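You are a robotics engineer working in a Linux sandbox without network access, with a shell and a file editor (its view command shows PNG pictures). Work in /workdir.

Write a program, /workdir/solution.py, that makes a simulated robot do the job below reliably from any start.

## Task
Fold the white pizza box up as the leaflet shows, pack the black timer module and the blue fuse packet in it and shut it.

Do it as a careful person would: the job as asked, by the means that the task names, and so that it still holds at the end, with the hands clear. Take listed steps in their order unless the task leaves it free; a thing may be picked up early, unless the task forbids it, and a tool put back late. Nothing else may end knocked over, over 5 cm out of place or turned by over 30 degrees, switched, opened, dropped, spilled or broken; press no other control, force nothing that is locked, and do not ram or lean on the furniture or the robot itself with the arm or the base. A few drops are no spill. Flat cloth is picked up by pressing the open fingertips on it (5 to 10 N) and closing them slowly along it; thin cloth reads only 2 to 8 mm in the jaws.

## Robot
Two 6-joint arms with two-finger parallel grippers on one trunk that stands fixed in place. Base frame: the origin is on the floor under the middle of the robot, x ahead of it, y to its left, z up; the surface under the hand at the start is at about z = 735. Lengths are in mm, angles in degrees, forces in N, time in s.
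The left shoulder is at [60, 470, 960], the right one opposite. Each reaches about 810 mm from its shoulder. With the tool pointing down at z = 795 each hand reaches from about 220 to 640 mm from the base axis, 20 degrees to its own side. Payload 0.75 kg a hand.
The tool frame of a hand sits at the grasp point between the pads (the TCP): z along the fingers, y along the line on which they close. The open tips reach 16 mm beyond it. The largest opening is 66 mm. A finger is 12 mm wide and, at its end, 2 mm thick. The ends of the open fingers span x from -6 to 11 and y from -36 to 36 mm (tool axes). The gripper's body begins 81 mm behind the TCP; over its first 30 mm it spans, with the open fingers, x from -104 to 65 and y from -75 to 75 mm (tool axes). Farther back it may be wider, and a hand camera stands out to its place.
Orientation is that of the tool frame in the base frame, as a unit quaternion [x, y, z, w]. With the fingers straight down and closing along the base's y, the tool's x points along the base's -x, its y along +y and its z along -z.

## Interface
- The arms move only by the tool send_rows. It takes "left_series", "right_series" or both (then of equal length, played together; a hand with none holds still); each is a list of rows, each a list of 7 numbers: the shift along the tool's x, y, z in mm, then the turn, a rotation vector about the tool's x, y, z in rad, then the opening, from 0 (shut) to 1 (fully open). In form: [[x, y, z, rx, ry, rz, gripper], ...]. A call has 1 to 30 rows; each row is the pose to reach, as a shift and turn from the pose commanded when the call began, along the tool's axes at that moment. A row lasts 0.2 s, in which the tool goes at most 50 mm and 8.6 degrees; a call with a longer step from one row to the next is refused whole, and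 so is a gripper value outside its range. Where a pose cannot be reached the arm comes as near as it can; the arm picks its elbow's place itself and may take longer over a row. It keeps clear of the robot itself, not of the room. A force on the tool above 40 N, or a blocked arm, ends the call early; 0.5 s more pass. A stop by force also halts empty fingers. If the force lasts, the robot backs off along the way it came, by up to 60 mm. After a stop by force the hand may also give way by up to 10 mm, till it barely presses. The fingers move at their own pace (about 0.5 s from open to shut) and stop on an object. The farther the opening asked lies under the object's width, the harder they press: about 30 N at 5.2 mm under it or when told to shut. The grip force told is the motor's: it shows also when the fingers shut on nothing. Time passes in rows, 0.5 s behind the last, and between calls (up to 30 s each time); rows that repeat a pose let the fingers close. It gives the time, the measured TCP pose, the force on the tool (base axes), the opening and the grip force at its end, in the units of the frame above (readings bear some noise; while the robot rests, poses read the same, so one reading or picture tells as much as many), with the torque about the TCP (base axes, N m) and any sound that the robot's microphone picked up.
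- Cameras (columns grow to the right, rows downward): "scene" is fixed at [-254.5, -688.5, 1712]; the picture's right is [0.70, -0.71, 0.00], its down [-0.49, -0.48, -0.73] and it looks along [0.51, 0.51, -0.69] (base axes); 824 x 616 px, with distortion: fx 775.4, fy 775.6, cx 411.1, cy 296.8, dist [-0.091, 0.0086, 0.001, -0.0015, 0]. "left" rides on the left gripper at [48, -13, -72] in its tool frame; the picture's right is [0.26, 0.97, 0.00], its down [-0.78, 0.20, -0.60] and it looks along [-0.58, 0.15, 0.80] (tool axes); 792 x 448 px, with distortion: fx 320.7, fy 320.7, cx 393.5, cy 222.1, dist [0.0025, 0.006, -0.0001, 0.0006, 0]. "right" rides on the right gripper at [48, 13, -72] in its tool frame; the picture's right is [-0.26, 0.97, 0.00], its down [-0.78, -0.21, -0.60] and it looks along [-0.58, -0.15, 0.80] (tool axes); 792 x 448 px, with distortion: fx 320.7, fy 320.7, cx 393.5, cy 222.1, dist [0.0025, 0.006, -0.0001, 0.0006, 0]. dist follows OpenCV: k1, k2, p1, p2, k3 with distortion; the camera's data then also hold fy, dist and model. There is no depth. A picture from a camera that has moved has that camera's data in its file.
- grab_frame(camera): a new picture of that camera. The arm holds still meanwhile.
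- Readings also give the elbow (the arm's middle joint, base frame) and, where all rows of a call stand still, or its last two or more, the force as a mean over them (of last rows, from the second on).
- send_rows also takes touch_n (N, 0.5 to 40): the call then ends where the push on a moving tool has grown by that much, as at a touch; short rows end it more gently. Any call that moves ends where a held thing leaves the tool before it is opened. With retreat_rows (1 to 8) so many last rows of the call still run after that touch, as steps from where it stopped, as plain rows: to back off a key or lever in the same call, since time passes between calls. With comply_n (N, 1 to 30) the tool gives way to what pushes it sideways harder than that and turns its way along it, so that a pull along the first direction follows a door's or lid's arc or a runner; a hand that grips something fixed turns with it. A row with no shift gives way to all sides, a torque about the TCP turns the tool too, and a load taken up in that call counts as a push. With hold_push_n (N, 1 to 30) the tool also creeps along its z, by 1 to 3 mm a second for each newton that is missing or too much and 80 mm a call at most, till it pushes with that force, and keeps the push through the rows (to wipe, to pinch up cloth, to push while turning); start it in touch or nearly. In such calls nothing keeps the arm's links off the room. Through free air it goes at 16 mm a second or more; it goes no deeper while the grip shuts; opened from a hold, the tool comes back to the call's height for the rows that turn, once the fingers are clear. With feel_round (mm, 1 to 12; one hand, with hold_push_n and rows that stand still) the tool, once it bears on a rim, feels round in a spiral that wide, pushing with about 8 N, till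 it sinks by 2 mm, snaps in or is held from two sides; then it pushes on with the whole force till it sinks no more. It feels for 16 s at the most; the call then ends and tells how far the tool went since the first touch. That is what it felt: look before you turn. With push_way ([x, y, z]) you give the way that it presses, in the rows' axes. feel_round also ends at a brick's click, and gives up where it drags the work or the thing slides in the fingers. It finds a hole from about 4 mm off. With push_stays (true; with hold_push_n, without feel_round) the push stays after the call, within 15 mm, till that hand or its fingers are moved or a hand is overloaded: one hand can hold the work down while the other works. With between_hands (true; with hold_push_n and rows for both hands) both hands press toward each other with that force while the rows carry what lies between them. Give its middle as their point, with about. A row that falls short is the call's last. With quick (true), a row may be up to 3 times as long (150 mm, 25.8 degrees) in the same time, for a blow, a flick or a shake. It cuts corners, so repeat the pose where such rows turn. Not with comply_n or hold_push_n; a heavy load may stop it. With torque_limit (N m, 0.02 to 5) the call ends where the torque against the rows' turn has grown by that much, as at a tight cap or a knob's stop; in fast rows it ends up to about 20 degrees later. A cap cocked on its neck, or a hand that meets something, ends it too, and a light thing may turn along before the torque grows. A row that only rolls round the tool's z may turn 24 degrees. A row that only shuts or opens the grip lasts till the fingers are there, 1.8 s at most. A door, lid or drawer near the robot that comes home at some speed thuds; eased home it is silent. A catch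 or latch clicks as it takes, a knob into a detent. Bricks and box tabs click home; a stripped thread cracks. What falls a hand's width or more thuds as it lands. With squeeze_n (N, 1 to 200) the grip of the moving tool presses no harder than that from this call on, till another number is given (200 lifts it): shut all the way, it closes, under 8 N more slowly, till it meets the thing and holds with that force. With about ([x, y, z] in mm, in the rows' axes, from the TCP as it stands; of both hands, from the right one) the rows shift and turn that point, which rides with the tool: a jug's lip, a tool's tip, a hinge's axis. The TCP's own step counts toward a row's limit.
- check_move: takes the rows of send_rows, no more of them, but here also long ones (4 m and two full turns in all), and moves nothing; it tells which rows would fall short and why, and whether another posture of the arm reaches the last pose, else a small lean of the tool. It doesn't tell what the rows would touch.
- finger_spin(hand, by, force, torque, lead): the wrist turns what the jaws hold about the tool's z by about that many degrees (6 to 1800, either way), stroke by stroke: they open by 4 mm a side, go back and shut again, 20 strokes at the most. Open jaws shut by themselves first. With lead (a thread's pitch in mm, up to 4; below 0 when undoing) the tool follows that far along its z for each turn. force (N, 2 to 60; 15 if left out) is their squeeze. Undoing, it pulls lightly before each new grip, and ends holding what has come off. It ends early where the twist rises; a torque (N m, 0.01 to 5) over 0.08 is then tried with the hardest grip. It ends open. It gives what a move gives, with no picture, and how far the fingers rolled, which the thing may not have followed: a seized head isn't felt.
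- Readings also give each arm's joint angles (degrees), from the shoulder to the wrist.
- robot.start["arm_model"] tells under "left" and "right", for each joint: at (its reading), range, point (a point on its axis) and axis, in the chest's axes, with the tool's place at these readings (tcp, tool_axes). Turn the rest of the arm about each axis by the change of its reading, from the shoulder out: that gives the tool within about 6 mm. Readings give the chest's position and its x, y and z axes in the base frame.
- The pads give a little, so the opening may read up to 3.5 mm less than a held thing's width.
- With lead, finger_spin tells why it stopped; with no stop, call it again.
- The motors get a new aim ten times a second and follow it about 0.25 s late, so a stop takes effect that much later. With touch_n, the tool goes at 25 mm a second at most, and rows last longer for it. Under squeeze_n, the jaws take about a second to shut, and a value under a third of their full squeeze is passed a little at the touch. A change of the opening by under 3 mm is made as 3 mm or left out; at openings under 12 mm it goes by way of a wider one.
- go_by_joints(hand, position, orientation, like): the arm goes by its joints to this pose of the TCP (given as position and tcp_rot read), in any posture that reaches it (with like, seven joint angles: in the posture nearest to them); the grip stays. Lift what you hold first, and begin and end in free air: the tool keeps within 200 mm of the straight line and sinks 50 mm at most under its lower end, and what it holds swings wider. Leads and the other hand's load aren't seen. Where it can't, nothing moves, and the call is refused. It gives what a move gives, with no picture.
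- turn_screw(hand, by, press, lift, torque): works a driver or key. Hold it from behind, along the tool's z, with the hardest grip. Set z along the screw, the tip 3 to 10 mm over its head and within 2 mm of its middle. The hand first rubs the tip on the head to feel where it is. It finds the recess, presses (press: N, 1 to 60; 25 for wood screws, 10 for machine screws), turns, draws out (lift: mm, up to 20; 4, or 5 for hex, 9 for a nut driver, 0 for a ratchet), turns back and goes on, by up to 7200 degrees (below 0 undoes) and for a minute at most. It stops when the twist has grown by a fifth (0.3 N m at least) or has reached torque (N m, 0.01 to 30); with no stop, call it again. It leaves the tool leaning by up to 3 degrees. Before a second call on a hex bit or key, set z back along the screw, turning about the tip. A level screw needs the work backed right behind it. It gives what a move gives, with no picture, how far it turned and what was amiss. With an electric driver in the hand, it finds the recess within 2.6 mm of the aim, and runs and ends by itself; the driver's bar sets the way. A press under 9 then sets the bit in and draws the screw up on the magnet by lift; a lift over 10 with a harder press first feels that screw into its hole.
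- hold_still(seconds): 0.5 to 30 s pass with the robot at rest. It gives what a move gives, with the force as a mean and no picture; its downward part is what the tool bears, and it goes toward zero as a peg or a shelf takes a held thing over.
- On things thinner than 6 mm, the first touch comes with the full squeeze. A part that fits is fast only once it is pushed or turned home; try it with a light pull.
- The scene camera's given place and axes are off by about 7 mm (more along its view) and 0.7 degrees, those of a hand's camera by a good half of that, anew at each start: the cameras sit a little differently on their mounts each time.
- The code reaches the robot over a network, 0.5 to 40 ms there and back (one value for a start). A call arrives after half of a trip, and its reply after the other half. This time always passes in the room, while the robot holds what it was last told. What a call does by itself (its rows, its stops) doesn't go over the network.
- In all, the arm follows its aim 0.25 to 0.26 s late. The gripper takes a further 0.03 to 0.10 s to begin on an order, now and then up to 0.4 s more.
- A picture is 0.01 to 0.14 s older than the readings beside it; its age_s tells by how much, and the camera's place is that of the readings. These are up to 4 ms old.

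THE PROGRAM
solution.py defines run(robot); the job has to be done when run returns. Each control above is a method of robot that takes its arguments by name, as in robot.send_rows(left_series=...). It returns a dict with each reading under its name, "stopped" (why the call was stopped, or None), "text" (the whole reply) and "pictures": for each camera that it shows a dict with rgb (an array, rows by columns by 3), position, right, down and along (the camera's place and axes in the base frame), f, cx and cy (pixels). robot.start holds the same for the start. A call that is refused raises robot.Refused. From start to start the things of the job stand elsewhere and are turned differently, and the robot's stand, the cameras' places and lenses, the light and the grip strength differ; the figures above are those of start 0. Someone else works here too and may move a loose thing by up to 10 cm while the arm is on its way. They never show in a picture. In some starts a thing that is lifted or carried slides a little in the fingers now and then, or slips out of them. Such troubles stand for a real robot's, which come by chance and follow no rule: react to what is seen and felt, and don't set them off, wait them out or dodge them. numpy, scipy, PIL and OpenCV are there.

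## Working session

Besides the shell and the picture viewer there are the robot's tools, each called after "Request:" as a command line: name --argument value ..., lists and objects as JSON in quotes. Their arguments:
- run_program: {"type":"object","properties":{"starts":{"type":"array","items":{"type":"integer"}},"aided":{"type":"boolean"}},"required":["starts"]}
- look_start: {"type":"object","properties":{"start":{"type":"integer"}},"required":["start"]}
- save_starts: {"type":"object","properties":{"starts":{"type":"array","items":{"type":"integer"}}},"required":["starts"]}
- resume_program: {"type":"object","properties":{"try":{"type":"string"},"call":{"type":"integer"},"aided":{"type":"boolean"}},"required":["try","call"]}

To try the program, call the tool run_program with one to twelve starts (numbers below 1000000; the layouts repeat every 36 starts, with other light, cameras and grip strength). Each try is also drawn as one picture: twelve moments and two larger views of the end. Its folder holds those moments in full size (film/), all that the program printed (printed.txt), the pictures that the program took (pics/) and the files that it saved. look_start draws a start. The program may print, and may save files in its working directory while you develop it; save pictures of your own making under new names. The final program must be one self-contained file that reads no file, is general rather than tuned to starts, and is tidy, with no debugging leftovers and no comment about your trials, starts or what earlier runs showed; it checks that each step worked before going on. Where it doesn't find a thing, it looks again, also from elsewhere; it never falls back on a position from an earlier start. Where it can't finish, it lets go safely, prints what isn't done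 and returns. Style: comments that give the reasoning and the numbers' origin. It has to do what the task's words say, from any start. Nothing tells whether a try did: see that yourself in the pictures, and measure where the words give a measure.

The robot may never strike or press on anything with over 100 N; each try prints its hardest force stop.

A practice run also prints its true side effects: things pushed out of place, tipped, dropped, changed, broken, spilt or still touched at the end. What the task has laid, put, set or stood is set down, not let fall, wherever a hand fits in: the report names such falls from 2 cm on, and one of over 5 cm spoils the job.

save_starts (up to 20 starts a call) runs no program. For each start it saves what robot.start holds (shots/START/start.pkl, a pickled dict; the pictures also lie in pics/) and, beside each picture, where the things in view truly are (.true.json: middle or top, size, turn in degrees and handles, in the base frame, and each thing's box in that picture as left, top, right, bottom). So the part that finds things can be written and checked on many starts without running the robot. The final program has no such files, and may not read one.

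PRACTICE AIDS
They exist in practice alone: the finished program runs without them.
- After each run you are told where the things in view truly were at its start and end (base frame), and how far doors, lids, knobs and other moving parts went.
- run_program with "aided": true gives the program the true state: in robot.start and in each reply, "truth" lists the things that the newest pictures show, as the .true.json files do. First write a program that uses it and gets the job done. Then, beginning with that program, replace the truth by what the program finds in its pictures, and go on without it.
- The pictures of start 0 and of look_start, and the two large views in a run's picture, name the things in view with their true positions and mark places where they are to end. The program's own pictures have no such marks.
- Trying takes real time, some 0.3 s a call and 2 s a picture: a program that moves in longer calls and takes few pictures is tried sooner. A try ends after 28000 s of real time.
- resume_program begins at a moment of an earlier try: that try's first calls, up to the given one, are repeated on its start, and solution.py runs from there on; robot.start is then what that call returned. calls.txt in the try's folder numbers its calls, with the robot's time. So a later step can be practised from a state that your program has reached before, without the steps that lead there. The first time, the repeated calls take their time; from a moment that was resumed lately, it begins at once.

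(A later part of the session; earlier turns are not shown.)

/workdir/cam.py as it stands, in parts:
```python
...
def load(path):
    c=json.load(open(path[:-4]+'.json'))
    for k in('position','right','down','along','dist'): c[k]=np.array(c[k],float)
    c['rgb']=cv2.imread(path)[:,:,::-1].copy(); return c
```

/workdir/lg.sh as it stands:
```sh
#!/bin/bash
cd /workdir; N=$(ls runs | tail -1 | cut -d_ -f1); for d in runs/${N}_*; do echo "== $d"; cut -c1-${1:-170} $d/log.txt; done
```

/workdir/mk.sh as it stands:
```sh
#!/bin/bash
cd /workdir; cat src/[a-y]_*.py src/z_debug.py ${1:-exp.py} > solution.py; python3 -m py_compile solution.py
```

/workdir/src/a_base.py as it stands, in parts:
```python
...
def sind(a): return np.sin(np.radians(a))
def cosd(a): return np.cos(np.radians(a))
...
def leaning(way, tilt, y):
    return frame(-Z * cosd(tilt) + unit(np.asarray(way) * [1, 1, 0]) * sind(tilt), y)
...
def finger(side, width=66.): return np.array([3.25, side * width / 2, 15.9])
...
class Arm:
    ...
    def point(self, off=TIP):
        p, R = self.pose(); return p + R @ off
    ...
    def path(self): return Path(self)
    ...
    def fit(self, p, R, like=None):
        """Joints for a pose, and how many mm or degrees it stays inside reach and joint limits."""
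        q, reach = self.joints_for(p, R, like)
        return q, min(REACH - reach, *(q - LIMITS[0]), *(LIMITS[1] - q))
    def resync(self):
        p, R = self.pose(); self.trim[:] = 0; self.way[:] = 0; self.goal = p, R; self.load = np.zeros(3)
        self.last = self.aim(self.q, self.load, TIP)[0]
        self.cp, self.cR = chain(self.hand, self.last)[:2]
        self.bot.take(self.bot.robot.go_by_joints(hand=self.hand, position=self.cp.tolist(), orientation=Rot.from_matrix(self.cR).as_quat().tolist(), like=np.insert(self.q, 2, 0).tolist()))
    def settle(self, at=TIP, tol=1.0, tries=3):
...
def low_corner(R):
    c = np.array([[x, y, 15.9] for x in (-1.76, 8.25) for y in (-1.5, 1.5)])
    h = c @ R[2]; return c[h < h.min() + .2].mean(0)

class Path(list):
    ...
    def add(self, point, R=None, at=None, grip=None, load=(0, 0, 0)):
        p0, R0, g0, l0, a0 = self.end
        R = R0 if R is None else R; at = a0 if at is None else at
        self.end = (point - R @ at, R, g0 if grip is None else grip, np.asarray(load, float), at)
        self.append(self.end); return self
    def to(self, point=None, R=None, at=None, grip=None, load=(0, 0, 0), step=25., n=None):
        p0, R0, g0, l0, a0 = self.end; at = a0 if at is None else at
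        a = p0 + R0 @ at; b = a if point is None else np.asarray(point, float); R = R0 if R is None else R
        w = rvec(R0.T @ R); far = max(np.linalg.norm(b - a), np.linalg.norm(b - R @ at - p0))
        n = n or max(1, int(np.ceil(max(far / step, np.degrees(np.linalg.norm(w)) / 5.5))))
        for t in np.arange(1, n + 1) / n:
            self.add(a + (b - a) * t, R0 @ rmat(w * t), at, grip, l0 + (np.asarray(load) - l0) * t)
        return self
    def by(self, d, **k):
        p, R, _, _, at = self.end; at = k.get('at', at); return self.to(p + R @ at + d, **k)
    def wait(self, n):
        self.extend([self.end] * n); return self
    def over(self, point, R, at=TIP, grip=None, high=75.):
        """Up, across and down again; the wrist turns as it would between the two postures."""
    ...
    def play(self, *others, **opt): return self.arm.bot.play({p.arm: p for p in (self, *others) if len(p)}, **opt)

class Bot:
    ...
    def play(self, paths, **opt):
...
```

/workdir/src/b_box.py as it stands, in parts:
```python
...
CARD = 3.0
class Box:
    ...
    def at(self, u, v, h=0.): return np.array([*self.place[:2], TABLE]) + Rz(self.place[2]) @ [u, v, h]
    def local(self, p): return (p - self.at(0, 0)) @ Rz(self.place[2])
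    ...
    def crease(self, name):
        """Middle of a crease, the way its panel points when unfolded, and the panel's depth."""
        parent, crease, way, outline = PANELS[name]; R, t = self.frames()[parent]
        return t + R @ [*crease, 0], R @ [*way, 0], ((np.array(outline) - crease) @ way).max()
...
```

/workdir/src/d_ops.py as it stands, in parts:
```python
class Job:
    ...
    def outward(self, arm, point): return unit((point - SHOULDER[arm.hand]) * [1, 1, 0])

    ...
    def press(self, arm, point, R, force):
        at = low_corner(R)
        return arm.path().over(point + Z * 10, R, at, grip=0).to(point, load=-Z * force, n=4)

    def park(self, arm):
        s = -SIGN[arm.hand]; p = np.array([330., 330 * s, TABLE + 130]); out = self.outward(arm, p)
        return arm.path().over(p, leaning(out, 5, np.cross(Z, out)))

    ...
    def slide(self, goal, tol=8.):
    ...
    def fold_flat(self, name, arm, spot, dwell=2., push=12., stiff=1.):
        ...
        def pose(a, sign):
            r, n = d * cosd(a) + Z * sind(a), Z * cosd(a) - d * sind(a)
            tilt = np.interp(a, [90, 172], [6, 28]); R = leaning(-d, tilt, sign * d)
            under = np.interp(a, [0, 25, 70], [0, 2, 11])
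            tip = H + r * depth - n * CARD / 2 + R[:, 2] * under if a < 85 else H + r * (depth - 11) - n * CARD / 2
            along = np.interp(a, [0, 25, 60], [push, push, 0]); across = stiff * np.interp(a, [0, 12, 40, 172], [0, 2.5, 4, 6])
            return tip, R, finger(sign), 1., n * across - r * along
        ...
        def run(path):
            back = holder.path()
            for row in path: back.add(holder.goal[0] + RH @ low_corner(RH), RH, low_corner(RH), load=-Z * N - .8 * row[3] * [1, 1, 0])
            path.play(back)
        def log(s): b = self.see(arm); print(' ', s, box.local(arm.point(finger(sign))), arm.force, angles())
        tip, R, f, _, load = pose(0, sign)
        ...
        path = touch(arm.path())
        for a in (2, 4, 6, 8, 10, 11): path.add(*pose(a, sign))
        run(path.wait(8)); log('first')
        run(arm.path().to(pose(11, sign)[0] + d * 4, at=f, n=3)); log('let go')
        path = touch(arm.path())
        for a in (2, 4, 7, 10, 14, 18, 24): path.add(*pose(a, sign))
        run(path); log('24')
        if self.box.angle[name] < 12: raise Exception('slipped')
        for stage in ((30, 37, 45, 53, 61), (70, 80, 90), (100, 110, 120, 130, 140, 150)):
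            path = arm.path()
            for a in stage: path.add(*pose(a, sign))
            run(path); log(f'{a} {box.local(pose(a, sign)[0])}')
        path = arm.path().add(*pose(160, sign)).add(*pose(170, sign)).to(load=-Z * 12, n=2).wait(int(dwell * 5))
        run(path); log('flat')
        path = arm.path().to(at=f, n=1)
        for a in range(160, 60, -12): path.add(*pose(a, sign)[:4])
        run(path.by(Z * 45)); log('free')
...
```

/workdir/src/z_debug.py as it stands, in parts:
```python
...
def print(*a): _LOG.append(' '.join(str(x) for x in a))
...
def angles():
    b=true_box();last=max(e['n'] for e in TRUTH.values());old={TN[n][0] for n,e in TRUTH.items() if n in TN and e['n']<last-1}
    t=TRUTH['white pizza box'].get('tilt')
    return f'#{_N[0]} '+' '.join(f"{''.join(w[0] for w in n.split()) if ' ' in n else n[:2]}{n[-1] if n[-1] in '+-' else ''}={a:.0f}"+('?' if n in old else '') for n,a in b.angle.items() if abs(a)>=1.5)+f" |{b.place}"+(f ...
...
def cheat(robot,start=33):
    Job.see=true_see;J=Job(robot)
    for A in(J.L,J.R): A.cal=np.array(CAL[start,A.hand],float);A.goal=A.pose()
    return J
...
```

View /workdir/runs/020_start33/film.png

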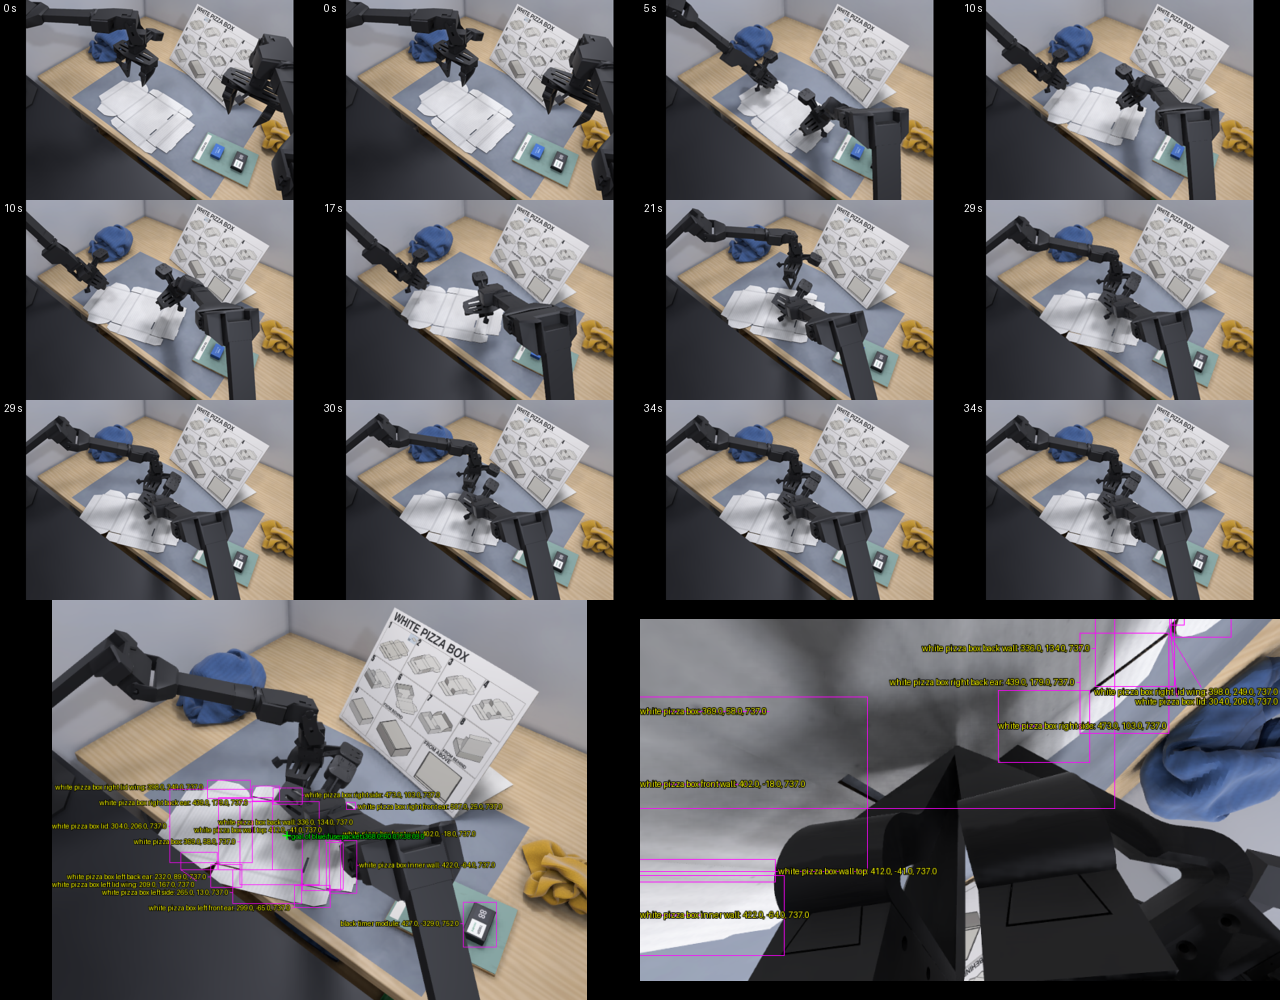

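```bash
cd /workdir
python3 - <<'E'
import pickle,numpy as np
np.set_printoptions(precision=1,suppress=True,linewidth=200)
R=pickle.load(open('runs/020_start33/rec.pkl','rb'))
for i,(k,kw,r) in enumerate(R):
    if k=='send_rows': print(i+1,np.array(r['right_position']),np.array(r['right_ft_force']),np.array(r['left_position']),np.array(r['left_ft_force']))
E
```

```text
2 [392.9 -46.5 753.1] [-1.3 -1.8  9.5] [470.9 228.3 756.4] [1.2 0.6 5.5]
3 [445.7  10.5 803.9] [ 4.7  3.9 -1.9] [364.1 273.5 803.4] [ 1.1 -1.4 -2.8]
5 [364.4 -21.4 754.6] [-1.9 -1.9  7.6] [399.1 276.  757.2] [-0.3 -0.3  5.3]
6 [391.7 -15.7 805.5] [ 1.   0.6 -2.4] [365.  272.9 803.3] [ 1.9 -1.2 -2. ]
8 [401.9  73.3 752.8] [-1.  -3.8 16.5] [507.9 122.3 813.1] [-1.7  0.4  1.9]
11 [402.   73.3 752.7] [-1.3 -3.4 18.8] [509.8 121.3 777.5] [ 1.4 -0.4  1.8]
12 [402.   73.3 752.7] [-2.9 -3.1 18.5] [504.  121.9 770.4] [ 1.1 -1.6  1.3]
13 [402.   73.3 752.7] [-2.3 -3.5 18.1] [501.5 126.4 762. ] [-3.   2.6  0.4]
14 [402.   73.3 752.7] [-2.7 -3.  17.9] [504.7 128.1 763.3] [ 5.8 -4.5 -1.9]
15 [425.2  59.8 753.9] [-6.1 -5.   1.1] [470.1 101.4 756.6] [ 8.6 -1.7 -3.9]
18 [424.7  60.4 752.9] [ 5.2  1.1 13.8] [505.4 129.  761.8] [-4.2  3.3  0.9]
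21 [422.7  62.2 753.8] [-5.3 -2.6  1.9] [467.9 100.5 760.5] [10.2 -3.5 -3.8]
```

```bash
cd /workdir && python3 - <<'E'
import re
s=open('src/d_ops.py').read()
s=s.replace("N = 15\n","N = 28\n").replace("load=-Z * N - .8 * row[3] * [1, 1, 0])","load=-Z * N)")
s=s.replace("arm.force, angles())","box.local(box.at(0,0)+arm.force), box.local(holder.point(low_corner(RH))), holder.force, angles())")
s=s.replace("for stage in ((30, 37, 45, 53, 61), (70, 80, 90), (100, 110, 120, 130, 140, 150)):","for stage in ((30, 37, 45), (53, 61), (70, 80, 90), (100, 110, 120), (130, 140, 150)):")
s=s.replace("np.interp(a, [0, 25, 60], [push, push, 0])","np.interp(a, [0, 11, 24, 50], [push, push, 5, 0])")
open('src/d_ops.py','w').write(s)
E
cat > exp.py <<'E'
def main(robot):
    J=cheat(robot);J.edge=245
    J.slide((400,80,30));print(angles())
    A=J.L;box=J.see();J.park(J.R).play()
    R=leaning(J.outward(A,box.at(0,0)),10,np.cross(Z,J.outward(A,box.at(0,0))));at=low_corner(R)
    for N in (0,20):
        p=box.at(0,0,CARD+(0 if N else 15))
        J.press(A,p,R,N).play()
        for k in (1,2,3,2,1,0,-1,0):
            A.path().to(p+box.U*k*15,load=-Z*N,n=5).play();J.see()
            print(N,k*15,box.local(A.point(at)),box.local(box.at(0,0)+A.force),angles())
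    A.path().to(n=2).by(Z*50).play()
    J.slide((400,80,30));print(angles())
    J.fold_flat('side-',J.R,(0,0))
    J.park(J.L).play(J.park(J.R));J.see();print(angles())
E
./mk.sh
```

```text
(no output)
```

Request:
run_program --starts '[33]' --aided true

```text
start 33: the program ran to its end; ended at 73 s after 61 calls; force stops 0; side effects: ship box is still touched; picture: runs/021_start33/film.png
truly, at the start (base frame, mm): white pizza box middle [401.0, 39.0, 736.0], turned -3.0 degrees; black timer module middle [427.0, -329.0, 752.0], turned -172.0 degrees; white pizza box inside top [401.0, 41.0, 738.0], turned -3.0 degrees; blue fuse packet middle [416.0, -250.0, 752.0], turned -172.0 degrees; white pizza box left side middle [288.0, 46.0, 736.0], turned to 0.0 degrees (shut 90.0, open 0.0); white pizza box left back ear middle [293.0, 128.0, 736.0], turned to 0.0 degrees (shut 90.0, open 0.0); white pizza box back wall middle [405.0, 122.0, 736.0], turned to -0.0 degrees (shut 90.0, open 0.0); white pizza box front wall middle [396.0, -44.0, 736.0], turned to -0.0 degrees (shut 90.0, open 0.0); white pizza box left front ear middle [283.0, -39.0, 736.0], turned to -0.0 degrees (shut 90.0, open 0.0); white pizza box wall top middle [394.0, -69.0, 736.0], turned to -0.0 degrees (shut 90.0, open 0.0); white pizza box inner wall middle [393.0, -93.0, 736.0], turned to 0.0 degrees (shut 90.0, open 0.0); white pizza box left lid wing middle [308.0, 209.0, 736.0], turned to 0.0 degrees (shut 90.0, open 0.0); white pizza box lid middle [410.0, 200.0, 736.0], turned to -0.0 degrees (shut 90.0, open 0.0); white pizza box right side middle [514.0, 32.0, 736.0], turned to 0.0 degrees (shut 90.0, open 0.0); small goods board middle [421.0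, -284.0, 739.0], turned -172.0 degrees; white pizza box right back ear middle [518.0, 115.0, 736.0], turned to 0.0 degrees (shut 90.0, open 0.0)
truly, at the end (base frame, mm): white pizza box middle [405.0, 84.0, 736.0], turned 26.0 degrees; black timer module middle [427.0, -329.0, 752.0], turned -172.0 degrees; white pizza box inside top [405.0, 86.0, 738.0], turned 26.0 degrees; blue fuse packet middle [416.0, -250.0, 752.0], turned -172.0 degrees; white pizza box left side middle [304.0, 34.0, 736.0], turned to 0.0 degrees (shut 90.0, open 0.0); white pizza box back wall middle [368.0, 159.0, 736.0], turned to 0.0 degrees (shut 90.0, open 0.0); white pizza box front wall middle [442.0, 9.0, 737.0], turned to 0.0 degrees (shut 90.0, open 0.0); white pizza box left front ear middle [342.0, -43.0, 737.0], turned to 0.0 degrees (shut 90.0, open 0.0); white pizza box left back ear middle [267.0, 108.0, 737.0], turned to 0.0 degrees (shut 90.0, open 0.0); white pizza box right side middle [507.0, 135.0, 737.0], turned to 0.0 degrees (shut 90.0, open 0.0); white pizza box wall top middle [454.0, -13.0, 737.0], turned to 0.1 degrees (shut 90.0, open 0.0); white pizza box right back ear middle [470.0, 208.0, 737.0], turned to 0.0 degrees (shut 90.0, open 0.0); white pizza box inner wall middle [464.0, -35.0, 737.0], turned to -0.0 degrees (shut 90.0, open 0.0); white pizza box right front ear middle [544.0, 58.0, 737.0], turned to 0.0 degrees (shut 90.0, open 0.0); white pizza box lid middle [333.0, 228.0, 737.0], turned to -0.0 degrees (shut 90.0, open 0.0); white pizza box left lid wing middle [240.0, 185.0, 737.0], turned to 0.0 degrees (shut 90.0, open 0.0)
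truly, parts that move: white pizza box left side turns from 90 (shut) to 0 (open) degrees: 0 at the start, 0 to 0 on the way, 0 at the end; white pizza box left back ear turns from 90 (shut) to 0 (open) degrees: 0 at the start, 0 to 0 on the way, 0 at the end; white pizza box back wall turns from 90 (shut) to 0 (open) degrees: -0 at the start, -0 to -0 on the way, 0 at the end; white pizza box front wall turns from 90 (shut) to 0 (open) degrees: -0 at the start, -0 to 0.1 on the way, 0 at the end; white pizza box left front ear turns from 90 (shut) to 0 (open) degrees: -0 at the start, -0 to -0 on the way, 0 at the end; white pizza box wall top turns from 90 (shut) to 0 (open) degrees: -0 at the start, -0 to 0.1 on the way, 0.1 at the end; white pizza box inner wall turns from 90 (shut) to 0 (open) degrees: 0 at the start, 0 to 0 on the way, -0 at the end; white pizza box left lid wing turns from 90 (shut) to 0 (open) degrees: 0 at the start, 0 to 0 on the way, 0 at the end
Traceback (most recent call last):
  File "solution.py", line 416, in run
    try: main(_Spy(robot))
         ~~~~^^^^^^^^^^^^^
  File "solution.py", line 432, in main
    J.fold_flat('side-',J.R,(0,0))
    ~~~~~~~~~~~^^^^^^^^^^^^^^^^^^^
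  File "solution.py", line 356, in fold_flat
    if self.box.angle[name] < 12: raise Exception('slipped')
                                  ^^^^^^^^^^^^^^^^^^^^^^^^^^
Exception: slipped
```

```bash
cd /workdir && ./lg.sh
```

```text
== runs/021_start33
slide [-0.7 40.9 33.4] 1 [ 60. 185.   3.] [  0. -85.   3.] 29 30
slide [-2.4  3.3 12.1] 1 [ 60. 185.   3.] [-65. -85.   3.] 28 30
#7  |[405.7  78.3  26.3]
0 15 [15.4 -3.4 29.7] [ 0.4 -1.   1.9] #12  |[405.7  78.3  26.4]
0 30 [29.5 -2.9 29.2] [-1.1  3.4  1.1] #14  |[405.7  78.3  26.4]
0 45 [44.4 -2.6 29.3] [-2.3  4.6  0.7] #16  |[405.7  78.4  26.3]
0 30 [29.4 -3.8 29.8] [ 2.2 -4.4 -1.1] #18  |[405.7  78.3  26.4]
0 15 [14.7 -3.5 28.9] [ 1.3 -4.8 -2.1] #20  |[405.7  78.3  26.4]
0 0 [ 0.3 -3.3 29.4] [ 1.5 -4.7 -1.5] #22  |[405.7  78.3  26.4]
0 -15 [-15.3  -3.9  29.5] [ 2.  -5.7 -1.6] #24  |[405.7  78.3  26.4]
0 0 [-0.5 -2.5 29.1] [-0.   4.7  1.3] #26  |[405.7  78.3  26.4]
20 15 [-1.9  2.8  2.7] [-4.1  1.6 20.5] #29  |[405.7  78.3  26.4]
20 30 [1.5 0.3 2.7] [-7.4  7.6 21.4] #31  |[410.4  78.3  26.2]
20 45 [13.1 -2.7  3.1] [-8.7  4.5 19.4] #33  |[421.9  80.8  26.4]
20 30 [14.4 -0.2  2.8] [-1.2 -6.7  8.8] #35  |[422.2  83.2  26.5]
20 15 [14.7  5.3  2.5] [ 3.2 -6.9  7.4] #37  |[419.8  87.4  26.9]
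20 0 [9.5 8.8 2.5] [ 5.9 -5.   8.4] #39  |[414.   88.4  26.9]
20 -15 [-0.3 10.5  2.6] [ 6.  -1.9  9.5] #41  |[404.3  85.6  26.6]
20 0 [-0.5 10.2  2.4] [-2.8 11.7 22.6] #43  |[404.3  85.4  26.6]
#45  |[404.9  84.2  26.5]
fold side- [(4, 12, 25), (1, 13, 25)] 1 right
  first [-98.7 -20.8  18.9] [ 0.6  0.4 -1.9] [0.3 1.3 3. ] [-3.3  4.2 29.6] #55  |[405.1  84.1  26.5]
  let go [-136.6   -0.1    9.2] [ 4.6  3.9 -2. ] [0.3 1.3 3. ] [-2.8  3.8 29.1] #58  |[405.1  84.1  26.5]
  24 [-111.7  -10.    23.4] [ 1.1  0.1 -1.2] [0.3 1.3 3. ] [-2.   4.2 30.3] #61  |[405.2  84.   26.4]
Traceback (most recent call last):
  File "solution.py", line 416, in run
    try: main(_Spy(robot))
         ~~~~^^^^^^^^^^^^^
  File "solution.py", line 432, in main
    J.fold_flat('side-',J.R,(0,0))
    ~~~~~~~~~~~^^^^^^^^^^^^^^^^^^^
  File "solution.py", line 356, in fold_flat
    if self.box.angle[name] < 12: raise Exception('slipped')
                                  ^^^^^^^^^^^^^^^^^^^^^^^^^^
Exception: slipped
```

```bash
cd /workdir && cat ana.py && python3 ana.py runs/021_start33 left | head -30; python3 ana.py runs/021_start33 right | tail -12
```

```text
import sys,pickle,glob,numpy as np
exec(open('src/a_base.py').read())
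np.set_printoptions(precision=1,suppress=True,linewidth=200)
d=sys.argv[1];hand=sys.argv[2];rec=pickle.load(open(d+'/rec.pkl','rb'))
st=pickle.load(open('shots/%s/start.pkl'%(int(d.split('start')[1].strip('/'))%36),'rb'))
cp=np.array(st[hand+'_position']);cR=Rot.from_quat(st[hand+'_tcp_rot']).as_matrix()
for i,(k,kw,r) in enumerate(rec):
    if k=='grab_frame': continue
    mv=False
    if k=='go_by_joints' and kw['hand']==hand: cp=np.array(kw['position']);cR=Rot.from_quat(kw['orientation']).as_matrix();mv=True
    if k=='send_rows' and hand+'_series' in kw:
        row=kw[hand+'_series'][-1];cp=cp+cR@row[:3];cR=cR@rmat(row[3:6]);mv=True
    q=np.delete(np.array(r[hand+'_joint angles']),2);qc=solve(hand,cp,cR,q)[0]
    print(i+1,k[:4],'*' if mv else ' ',r['time_s'],'cmd-meas',cp-r[hand+'_position'],'dq',np.round(qc-q,2).tolist(),'F',r[hand+'_ft_force'])
2 send * 5.1 cmd-meas [-4.   5.3 -9. ] dq [-0.11, 0.89, 0.27, 0.02, 0.29, -0.5] F [0.7, 0.9, 6.2]
3 send * 10.1 cmd-meas [-0.2  3.6  1.8] dq [-0.28, -0.57, 0.34, 0.33, 0.41, -1.08] F [0.9, -1.5, -2.6]
5 send * 13.6 cmd-meas [-3.6  6.6 -7.2] dq [-0.31, 0.85, 0.3, 0.92, 0.36, -1.13] F [0.5, 0.1, 4.7]
6 send * 16.5 cmd-meas [-0.9  4.6  1.6] dq [-0.19, -0.62, 0.55, 0.49, 0.61, -0.79] F [2.2, -1.2, -2.0]
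9 send   20.0 cmd-meas [-0.2  4.3  1.3] dq [-0.19, -0.52, 0.45, -0.11, 0.51, -0.59] F [1.2, -1.7, -1.5]
10 send * 24.0 cmd-meas [-2.2  2.6 -6.4] dq [0.07, 0.45, 0.48, -0.34, -0.31, 0.1] F [-0.2, 0.1, 1.7]
11 send * 25.5 cmd-meas [-0.7  4.9 -5.6] dq [-0.21, 0.26, 0.71, -0.27, -0.32, -0.17] F [0.8, -0.7, 1.9]
13 send * 27.1 cmd-meas [ 2.8  1.9 -2.2] dq [-0.26, 0.39, -0.34, -0.46, -0.07, -0.07] F [-2.5, 2.6, 1.1]
15 send * 28.7 cmd-meas [ 3.7  1.6 -1.8] dq [-0.27, 0.43, -0.46, -0.46, 0.02, -0.11] F [-4.1, 3.1, 0.7]
17 send * 30.4 cmd-meas [ 0.2 -0.4  7.3] dq [0.14, -1.1, 0.56, -0.58, -0.13, 0.39] F [3.9, -3.0, -1.1]
19 send * 32.0 cmd-meas [ 0.  -0.4  7.9] dq [0.19, -1.15, 0.51, -0.49, -0.02, 0.39] F [3.3, -3.7, -2.1]
21 send * 33.6 cmd-meas [-0.9 -0.8  6.9] dq [0.26, -1.02, 0.4, -0.43, 0.08, 0.34] F [3.4, -3.6, -1.5]
23 send * 35.2 cmd-meas [-0.4 -0.6  7.1] dq [0.16, -1.01, 0.43, -0.28, 0.17, 0.23] F [4.3, -4.2, -1.6]
25 send * 36.8 cmd-meas [ 2.8  1.3 -2.7] dq [-0.34, 0.36, -0.2, -0.01, -0.36, -0.22] F [-2.1, 4.2, 1.3]
27 send * 39.6 cmd-meas [ -8.2  13.9 -25.6] dq [-0.24, 2.27, 1.21, -0.45, -0.23, 0.08] F [-2.8, 0.6, 18.6]
28 send * 41.2 cmd-meas [  0.9  24.  -26.2] dq [-1.72, 2.21, 1.35, -0.61, -0.26, -0.49] F [-4.4, -0.4, 20.5]
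30 send * 42.8 cmd-meas [ 13.   27.  -22.9] dq [-2.86, 2.24, 0.51, -1.0, -0.49, -0.4] F [-10.0, 3.5, 21.4]
32 send * 44.4 cmd-meas [ 14.6  30.9 -23.4] dq [-3.27, 2.29, 0.51, -1.01, -0.19, -0.46] F [-9.8, 0.2, 19.4]
34 send * 46.0 cmd-meas [ -0.6  18.6 -13.1] dq [-1.06, 0.65, 1.41, -1.32, 0.45, 0.76] F [1.9, -6.5, 8.8]
36 send * 47.6 cmd-meas [-11.1   7.8 -12.9] dq [0.58, 0.69, 1.25, -0.93, 0.54, 0.97] F [5.9, -4.8, 7.4]
38 send * 49.3 cmd-meas [-18.1   0.2 -12.8] dq [1.55, 0.62, 1.43, -0.36, 0.13, 0.94] F [7.5, -1.9, 8.4]
40 send * 50.9 cmd-meas [-21.5  -3.  -12.6] dq [2.15, 0.62, 1.44, -0.31, -0.1, 1.15] F [6.2, 0.9, 9.5]
42 send * 52.5 cmd-meas [ -6.5   6.7 -22.4] dq [0.05, 2.19, 0.53, -0.04, -0.81, -0.42] F [-7.7, 9.2, 22.6]
44 send * 53.9 cmd-meas [ 2.6 -3.9 12. ] dq [0.16, -1.08, -0.42, -0.2, 0.01, -0.03] F [0.3, 0.2, -2.3]
46 send * 60.6 cmd-meas [-11.1  18.  -38.4] dq [-0.19, 3.18, 1.35, -2.65, -1.45, 0.13] F [-2.9, 2.9, 26.8]
49 send   61.7 cmd-meas [-11.1  18.  -38.3] dq [-0.19, 3.18, 1.35, -2.65, -1.45, 0.13] F [-1.9, 2.7, 29.0]
50 send   62.4 cmd-meas [-11.1  18.  -38.3] dq [-0.19, 3.18, 1.35, -2.65, -1.45, 0.13] F [-2.2, 2.9, 29.4]
51 send   63.2 cmd-meas [-11.2  18.  -38.3] dq [-0.19, 3.18, 1.35, -2.65, -1.45, 0.13] F [-1.7, 3.2, 30.4]
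52 send   63.9 cmd-meas [-11.2  18.  -38.3] dq [-0.19, 3.18, 1.45, -2.65, -1.45, 0.13] F [-2.7, 3.2, 29.0]
53 send * 68.7 cmd-meas [-11.2  18.  -38.3] dq [-0.19, 3.18, 1.45, -2.75, -1.45, 0.13] F [-3.3, 4.2, 29.6]
38 send   49.3 cmd-meas [-0.  -1.3 -0.4] dq [-0.15, -0.18, 0.21, 0.01, -0.16, -0.05] F [0.1, -0.1, -1.0]
40 send   50.9 cmd-meas [-0.  -1.3 -0.4] dq [-0.15, -0.18, 0.21, 0.01, -0.16, -0.05] F [-0.2, -0.5, -0.9]
42 send   52.5 cmd-meas [-0.  -1.3 -0.5] dq [-0.15, -0.18, 0.21, 0.01, -0.16, -0.05] F [0.7, -0.1, -0.9]
44 send   53.9 cmd-meas [-0.  -1.2 -0.5] dq [-0.15, -0.18, 0.21, 0.01, -0.16, -0.05] F [0.5, 0.3, 0.0]
46 send * 60.6 cmd-meas [-4.6  0.2 -1.4] dq [0.28, -0.14, 0.44, 0.63, 0.01, -0.23] F [-0.2, -0.4, 0.7]
49 send * 61.7 cmd-meas [-1.1  1.5  0.6] dq [-0.07, -0.4, 0.66, 0.87, -0.93, 0.03] F [-0.8, -3.1, 0.9]
50 send * 62.4 cmd-meas [-2.4 -1.4 -2. ] dq [-0.07, -0.39, 1.06, 0.79, -0.73, -0.53] F [-0.8, 1.2, 1.5]
51 send * 63.2 cmd-meas [-3.1 -1.1 -0.9] dq [-0.07, -0.39, 0.76, 1.09, -0.43, -0.72] F [0.0, 0.2, 0.4]
52 send * 63.9 cmd-meas [-1.   2.4  2.3] dq [-0.07, -0.39, 0.26, 0.87, -0.57, -0.12] F [-2.2, -4.3, 0.8]
53 send * 68.7 cmd-meas [ 2.8  5.1 18.9] dq [-0.22, -2.14, 0.5, 0.54, -0.75, -0.17] F [0.4, 0.6, -1.9]
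56 send * 69.9 cmd-meas [-5.1  4.4 13.3] dq [0.32, -2.03, 1.2, 1.08, -0.68, 0.13] F [2.4, 5.5, -2.0]
59 send * 73.4 cmd-meas [-3.5  8.7 19.6] dq [0.57, -2.13, 0.4, 0.54, -0.56, -0.02] F [0.9, 0.6, -1.2]
```

```bash
cd /workdir && sed -i "s/A.cal=np.array(CAL\[start,A.hand\],float);A.goal=A.pose()/A.cal=np.array(CAL[start,A.hand],float);A.resync()/" src/z_debug.py
cat > exp.py <<'E'
def main(robot):
    J=cheat(robot);J.edge=245
    J.slide((400,80,30));print(angles())
    J.fold_flat('side-',J.R,(0,0))
    J.park(J.L).play(J.park(J.R));J.see();print(angles())
E
./mk.sh
```

```text
(no output)
```

Request:
run_program --starts '[33]' --aided true

```text
start 33: the program ran to its end; ended at 37 s after 25 calls; force stops 1, the hardest at 40 N; side effects: ship box is still touched; picture: runs/022_start33/film.png
truly, at the start (base frame, mm): white pizza box middle [401.0, 39.0, 736.0], turned -3.0 degrees; black timer module middle [427.0, -329.0, 752.0], turned -172.0 degrees; white pizza box inside top [401.0, 41.0, 738.0], turned -3.0 degrees; blue fuse packet middle [416.0, -250.0, 752.0], turned -172.0 degrees; white pizza box left side middle [288.0, 46.0, 736.0], turned to 0.0 degrees (shut 90.0, open 0.0); white pizza box left back ear middle [293.0, 128.0, 736.0], turned to 0.0 degrees (shut 90.0, open 0.0); white pizza box back wall middle [405.0, 122.0, 736.0], turned to -0.0 degrees (shut 90.0, open 0.0); white pizza box front wall middle [396.0, -44.0, 736.0], turned to -0.0 degrees (shut 90.0, open 0.0); white pizza box left front ear middle [283.0, -39.0, 736.0], turned to -0.0 degrees (shut 90.0, open 0.0); white pizza box wall top middle [394.0, -69.0, 736.0], turned to -0.0 degrees (shut 90.0, open 0.0); white pizza box inner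 wall middle [393.0, -93.0, 736.0], turned to 0.0 degrees (shut 90.0, open 0.0); white pizza box left lid wing middle [308.0, 209.0, 736.0], turned to 0.0 degrees (shut 90.0, open 0.0); white pizza box lid middle [410.0, 200.0, 736.0], turned to -0.0 degrees (shut 90.0, open 0.0); white pizza box right side middle [514.0, 32.0, 736.0], turned to 0.0 degrees (shut 90.0, open 0.0); small goods board middle [421.0, -284.0, 739.0], turned -172.0 degrees; white pizza box right back ear middle [518.0, 115.0, 736.0], turned to 0.0 degrees (shut 90.0, open 0.0)
truly, at the end (base frame, mm): white pizza box middle [408.0, 82.0, 736.0], turned 28.0 degrees; black timer module middle [427.0, -329.0, 752.0], turned -172.0 degrees; white pizza box inside top [407.0, 83.0, 738.0], turned 28.0 degrees; blue fuse packet middle [416.0, -250.0, 752.0], turned -172.0 degrees; white pizza box left side middle [307.0, 30.0, 737.0], turned to 1.1 degrees (shut 90.0, open 0.0); white pizza box back wall middle [369.0, 156.0, 737.0], turned to 0.0 degrees (shut 90.0, open 0.0); white pizza box front wall middle [446.0, 8.0, 737.0], turned to 0.1 degrees (shut 90.0, open 0.0); white pizza box left back ear middle [269.0, 103.0, 737.0], turned to 0.0 degrees (shut 90.0, open 0.0); white pizza box left front ear middle [347.0, -46.0, 737.0], turned to 0.0 degrees (shut 90.0, open 0.0); white pizza box right side middle [508.0, 134.0, 737.0], turned to 0.0 degrees (shut 90.0, open 0.0); white pizza box wall top middle [458.0, -14.0, 737.0], turned to 0.2 degrees (shut 90.0, open 0.0); white pizza box right back ear middle [470.0, 207.0, 737.0], turned to 0.1 degrees (shut 90.0, open 0.0); white pizza box inner wall middle [469.0, -36.0, 737.0], turned to -0.0 degrees (shut 90.0, open 0.0); white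 pizza box right front ear middle [547.0, 58.0, 737.0], turned to 0.0 degrees (shut 90.0, open 0.0); white pizza box lid middle [333.0, 225.0, 737.0], turned to -0.0 degrees (shut 90.0, open 0.0); white pizza box left lid wing middle [241.0, 180.0, 737.0], turned to 0.1 degrees (shut 90.0, open 0.0)
truly, parts that move: white pizza box left side turns from 90 (shut) to 0 (open) degrees: 0 at the start, 0 to 1.1 on the way, 1.1 at the end; white pizza box left back ear turns from 90 (shut) to 0 (open) degrees: 0 at the start, 0 to 0 on the way, 0 at the end; white pizza box back wall turns from 90 (shut) to 0 (open) degrees: -0 at the start, -0 to -0 on the way, 0 at the end; white pizza box front wall turns from 90 (shut) to 0 (open) degrees: -0 at the start, -0 to 0.1 on the way, 0.1 at the end; white pizza box left front ear turns from 90 (shut) to 0 (open) degrees: -0 at the start, -0 to -0 on the way, 0 at the end; white pizza box wall top turns from 90 (shut) to 0 (open) degrees: -0 at the start, -0 to 0.2 on the way, 0.2 at the end; white pizza box inner wall turns from 90 (shut) to 0 (open) degrees: 0 at the start, 0 to 0 on the way, -0 at the end; white pizza box left lid wing turns from 90 (shut) to 0 (open) degrees: 0 at the start, 0 to 0.1 on the way, 0.1 at the end
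Traceback (most recent call last):
  File "solution.py", line 416, in run
    try: main(_Spy(robot))
         ~~~~^^^^^^^^^^^^^
  File "solution.py", line 422, in main
    J.fold_flat('side-',J.R,(0,0))
    ~~~~~~~~~~~^^^^^^^^^^^^^^^^^^^
  File "solution.py", line 356, in fold_flat
    if self.box.angle[name] < 12: raise Exception('slipped')
                                  ^^^^^^^^^^^^^^^^^^^^^^^^^^
Exception: slipped
```

```bash
cd /workdir && ./lg.sh
```

```text
== runs/022_start33
slide [-0.7 40.9 33.4] 1 [ 60. 185.   3.] [  0. -85.   3.] 29 30
slide [-8.1 -3.8  7.8] 1 [ 60. 185.   3.] [-65. -85.   3.] 29 30
#9  |[405.7  79.8  27.5]
fold side- [(4, 13, 25), (3, 14, 25)] 1 right
  [stopped] 17 stopped in row 9 (left hand): the force on the tool passed its limit at 40 N (the readings are from after the stop); the commanded pose is n
  [key] 17 stops so far 1, the hardest at 40 N
  [txt] 17 stops so far: 1, the hardest at 40 N
  [txt] 17 stopped in row 9 (left hand): the force on the tool passed its limit at 40 N (the readings are from after the stop); the commanded pose is n
  first [-125.6   -3.3    6.2] [1.9 0.8 1.3] [1.7 2.2 4. ] [ 2.6 -1.8 -0.3] #19  |[407.6  81.9  27.5]
  [key] 20 stops so far 1, the hardest at 40 N
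  [txt] 20 stops so far: 1, the hardest at 40 N
  let go [-138.4    6.2   16.8] [ 4.3  3.3 -2.4] [2.2 3.2 2.9] [ 1.9 -0.6 25.6] #22  |[407.6  81.9  27.5]
  [key] 23 stops so far 1, the hardest at 40 N
  [txt] 23 stops so far: 1, the hardest at 40 N
  24 [-114.4   -1.7   34.9] [ 0.3 -0.8 -2.3] [2.2 3.2 2.9] [ 2.4 -0.5 27.2] #25  |[407.7  81.9  27.5]
Traceback (most recent call last):
  File "solution.py", line 416, in run
    try: main(_Spy(robot))
         ~~~~^^^^^^^^^^^^^
  File "solution.py", line 422, in main
    J.fold_flat('side-',J.R,(0,0))
    ~~~~~~~~~~~^^^^^^^^^^^^^^^^^^^
  File "solution.py", line 356, in fold_flat
    if self.box.angle[name] < 12: raise Exception('slipped')
                                  ^^^^^^^^^^^^^^^^^^^^^^^^^^
Exception: slipped
```

```bash
cd /workdir && for r in 017 018 019; do echo == $r; cut -c1-150 runs/${r}_start33/log.txt | head -40; done
```

```text
== 017
held [43.4 53.   6.5] [-4.4  4.4 22.4]
land [-106.6 -117.     0. ] [-1.9 -4.8  3. ]
push [-109.7 -108.5    1.2] [-2.9 -8.4  1.4] #15  |[400.0, 41.0, 736.0] y-5.0 t0
lift [-112.   -96.2   34.6] [-0.3 -0.2 -1.7] #17  |[400.0, 41.0, 736.0] y-5.0 t0
free [-111.3 -120.6   34.6] [ 1.6  3.6 -2. ] #19  |[400.0, 41.0, 736.0] y-5.0 t0
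== 018
held [-65.9  46.6   6.5] [-5.8  7.9 24.9]
land [-106.8 -117.    -0.4] [-1.  -3.6  3.7]
push [-106.5 -114.5   -0.4] [ -3.5 -12.1   2. ] #10  |[401.0, 38.0, 736.0] y-3.0 t0
lift [-106.4 -102.6   34.5] [-0.1 -5.1  0.9] #12 lfe=38 |[401.0, 38.0, 736.0] y-3.0 t0
free [-106.2 -127.2   33.7] [ 1.7  3.9 -1.9] #14 lfe=14 |[401.0, 38.0, 736.0] y-3.0 t0
at90 0 [-106.3  -56.9   40.5] [-1.9 -2.6  1.3] #20 lfe=85 |[407.0, 43.0, 736.0] y-5.0 t0
free [-108.  -112.3   15.3] [ 1.7  2.6 -2.5] #22 lfe=40 |[407.0, 42.0, 736.0] y-5.0 t0
at90 0 [-107.3  -57.4   40.5] [-1.1 -2.7  0.6] #25 lfe=85 |[407.0, 42.0, 736.0] y-5.0 t0
free [-108.9 -112.    14.4] [ 0.9  2.9 -2.3] #27 lfe=43 |[407.0, 42.0, 736.0] y-5.0 t0
at90 25 [-108.5  -54.5   41.4] [-0.7 -0.6 -0.4] #31 lfe=91 |[408.0, 41.0, 736.0] y-5.0 t0
free [-107.7 -111.7   14.9] [ 2.2  2.2 -2.5] #33 lfe=53 |[408.0, 41.0, 736.0] y-5.0 t0
at120 0 [-107.1  -40.7   33.6] [-1.2 -3.4  1.8] #36 lfe=114 |[408.0, 41.0, 736.0] y-5.0 t0
free [-108.1 -111.8   14.9] [ 1.5  2.5 -2.2] #38 lfe=58 |[408.0, 41.0, 736.0] y-5.0 t0
at150 0 [-107.2  -27.1   20.7] [-0.7 -2.8  2.3] #41 lfe=146 |[408.0, 41.0, 736.0] y-5.0 t0
free [-108.7 -112.6   14.8] [ 1.7  2.5 -2.5] #43 lfe=74 |[408.0, 40.0, 736.0] y-5.0 t0
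at175 0 [-107.3  -23.7    6.8] [-1.8 -8.3 13.4] #46 lfe=172 |[407.0, 40.0, 736.0] y-5.0 t0
free [-107.1 -112.4   14.3] [ 1.   2.6 -1.8] #48 lfe=89 |[407.0, 40.0, 736.0] y-5.0 t0
at175 0 [-106.9  -23.6    6.9] [-1.  -6.1 11.5] #51 lfe=172 |[407.0, 40.0, 736.0] y-5.0 t0
free [-108.2 -112.5   14.9] [ 1.8  2.5 -1.4] #53 lfe=94 |[407.0, 40.0, 736.0] y-5.0 t0
at175 20 [-107.7  -24.1    6.2] [-2.6 -6.9 13.3] #57 lfe=172 |[408.0, 40.0, 736.0] y-5.0 t0
free [-108.7 -111.2   15. ] [ 1.8  2.7 -2.6] #59 lfe=104 |[408.0, 40.0, 736.0] y-5.0 t0
free30 [-107.8 -112.1   17.2] [ 0.7  0.9 -1.9] #61 lfe=104 |[407.0, 40.0, 736.0] y-5.0 t0
== 019
held 0 3 [-1.3 30.8  3. ] [-0.9  0.2  7.9] [ -19.7 -333.6  281.6] [ 0.9 -0.1 -1.1] #5  |[401.0, 39.0, 736.0] y-3.0 t0
drag [-28.7  59.4   3.3] [ 3.3 -4.6 -1.6] [ -19.7 -333.6  281.6] [ 0.3  1.3 -1.3] #7  |[391.0, 50.0, 736.0] y-4.0 t0
drag [-0.2 31.1  3.5] [-3.5  4.8  2.2] [ -19.3 -333.4  282.1] [ 0.7  1.3 -1.5] #9  |[403.0, 36.0, 736.0] y-3.0 t0
drag [29.9 61.2  2.8] [-3.7  2.4  1. ] [ -19.4 -333.4  282.7] [ 0.8  0.7 -0.3] #11  |[411.0, 42.0, 736.0] y-3.0 t0
drag [-2.4 29.8  2.6] [ 5.1 -3.6 -0.2] [ -18.8 -333.5  283.2] [ 0.8 -0.2 -1.7] #13  |[407.0, 39.0, 737.0] y-3.0 t0
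held 30 3 [-0.1 30.7  5.1] [-0.5  3.   7.6] [ -19.1 -333.7  283.2] [ 1.2 -0.2 -1.1] #19  |[408.0, 37.0, 736.0] y-3.0 t0
drag [-27.7  58.4   6. ] [ 2.  -3.9  0.4] [ -19.2 -333.1  284.3] [ 1.   0.6 -1.1] #21  |[388.0, 59.0, 736.0] y-4.0 t0
drag [ 0.2 29.8  5.4] [-3.7  3.8  6.3] [ -19.2 -333.1  284.3] [ 0.3 -0.5 -0.4] #23  |[414.0, 30.0, 736.0] y-3.0 t0
drag [25.4 51.6  5.8] [-4.1  0.5  5.2] [ -19.2 -333.1  284.3] [ 0.8 -0.4 -1.1] #25  |[438.0, 48.0, 736.0] y-3.0 t0
drag [-1.3 29.   6.1] [ 2.6 -0.3 -1. ] [ -19.2 -333.1  284.3] [0.3 0.3 0. ] #27  |[420.0, 34.0, 736.0] y-3.0 t0
held 30 10 [-3.7 32.4  4.9] [-3.7  5.2 20.4] [ -18.9 -332.8  284.8] [0.6 0.2 0.4] #35  |[420.0, 34.0, 736.0] y-3.0 t0
drag [-29.4  60.2   5.9] [ 4.8 -3.7  6.1] [ -18.9 -332.9  285.4] [ 0.2 -0.2 -0.3] #37  |[397.0, 60.0, 736.0] y-4.0 t0
drag [-2.7 30.4  5. ] [-6.8  8.4 17.1] [ -18.9 -332.9  285.4] [0.1 0.9 0.1] #39  |[423.0, 29.0, 736.0] y-3.0 t0
drag [19.4 46.9  5.3] [-7.4 -1.7 15.9] [ -18.9 -332.9  285.4] [0.7 0.3 0. ] #41  |[446.0, 44.0, 736.0] y-4.0 t0
drag [-2.6 33.   5.7] [3.4 1.4 6.2] [ -18.9 -332.9  285.4] [0.5 0.9 0. ] #43  |[425.0, 31.0, 736.0] y-3.0 t0
both [ -2.1 202.5   4.2] [-1.6  2.6  9.5] [ -0.7 -87.9   4.1] [-2.9 -4.8 13.1] #53  |[423.0, 31.0, 737.0] y-3.0 t0
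turn 10 [-22.5 201.3   5.1] [ 4.1 -0.7  1. ] [ 17.4 -78.7   4.2] [-5.5 -3.   9.4] #55  |[433.0, 41.0, 737.0] y2.0 t0
turn 20 [-46.8 194.1   5.3] [ 4.8 -1.1  0.3] [ 41.7 -71.2   4.5] [-6.7 -3.5  8. ] #57  |[446.0, 48.0, 737.0] y8.0 t0
turn 30 [-70.3 184.5   4.6] [ 4.  -0.5  0.6] [ 65.2 -61.6   4.7] [-6.3 -4.3  8.7] #59  |[458.0, 56.0, 737.0] y15.0 t0
```

```bash
cd /workdir && cat > exp.py <<'E'
def main(robot):
    J=cheat(robot);J.edge=245
    J.slide((400,80,30));print(angles())
    A,Hd=J.R,J.L;box=J.see()
    def hold(u,v,way,tilt=25,N=17):
        R=leaning(way,tilt,np.cross(Z,way));return J.press(Hd,box.at(u,v,CARD),R,N)
    def log(s,f): J.see(A);print(s,box.local(A.point(f)),box.local(box.at(0,0)+A.force),Hd.force,angles())
    # ear
    H,d,depth=box.crease('front ear-');H=H+box.U*5
    sign=min((1,-1),key=lambda s:abs(A.fit(H,leaning(-d,8,s*d))[0][5]));f=finger(sign);R=leaning(-d,8,sign*d)
    def edge(a): return H+(d*cosd(a)+Z*sind(a))*depth-(Z*cosd(a)-d*sind(a))*1.5
    hold(-75,40,J.outward(Hd,box.at(0,0))).play(A.path().over(edge(0)+d*4+Z*10,R,f,grip=1));A.settle(f)
    A.path().to(edge(0)+d*4,at=f,load=-Z*1.5,n=3).play();log('land',f)
    A.path().to(edge(0),at=f,load=-d*5-Z*.7,n=4).play();log('push',f)
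    P=A.path()
    for a in (2,4,6,9,12,16,20,25,30,35,40,45): P.add(edge(a)-Z*np.interp(a,[0,20,45],[0,1,4]),R,f,load=-d*np.interp(a,[0,20,45],[5,4,1.5])+Z*.7)
    P.play();log('lift',f)
    A.path().by(d*25,at=f,n=4).by(Z*20).play();log('free',f)
    box=J.box;H,d,depth=box.crease('side-')
    sign=min((1,-1),key=lambda s:abs(A.fit(H,leaning(-d,8,s*d))[0][5]));f=finger(sign);R=leaning(-d,35,sign*d)
    P=Hd.path().to(n=2).by(Z*30);P.play()
    hold(25,10,-d*0+J.outward(Hd,box.at(0,0)),30).play(A.path().over(box.at(-144,-98,12),R,f));A.settle(f)
    A.path().to(box.at(-144,-98,1),at=f,n=2).to(box.at(-126,-98,1),n=4).play();log('under ear',f)
    A.path().to(box.at(-126,-75,3),at=f,n=4).play();log('along',f)
    A.path().to(box.at(-126,-50,5),at=f,n=4).play();log('along',f)
    A.path().to(box.at(-126,0,5),at=f,n=6).play();log('mid',f)
    def pose(a):
        r,n=d*cosd(a)+Z*sind(a),Z*cosd(a)-d*sind(a)
        R=leaning(-d,np.interp(a,[20,90,172],[35,6,28]),sign*d)
        return (H+r*depth-n*1.5+R[:,2]*11 if a<85 else H+r*(depth-11)-n*1.5),R,f,1.,n*1.5
    a0=20
    for a1 in (45,70,95,120,145,168):
        P=A.path()
        for a in np.linspace(a0,a1,5)[1:]: P.to(*pose(a),step=8)
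        P.play();log(f'{a1} {box.local(pose(a1)[0])}',f);a0=a1
    A.path().to(at=f,load=-Z*8,n=2).wait(5).play();log('flat',f)
    for a1 in (145,120,95,70):
        P=A.path()
        for a in np.linspace(a0,a1,5)[1:]: P.to(*pose(a)[:4],step=8)
        P.play();log(f'back {a1} {box.local(pose(a1)[0])}',f);a0=a1
    A.path().by(Z*50).play();log('free',f)
    Hd.path().to(n=2).by(Z*50).play()
    J.park(J.L).play(J.park(J.R));J.see();print(angles())
E
./mk.sh
```

```text
(no output)
```

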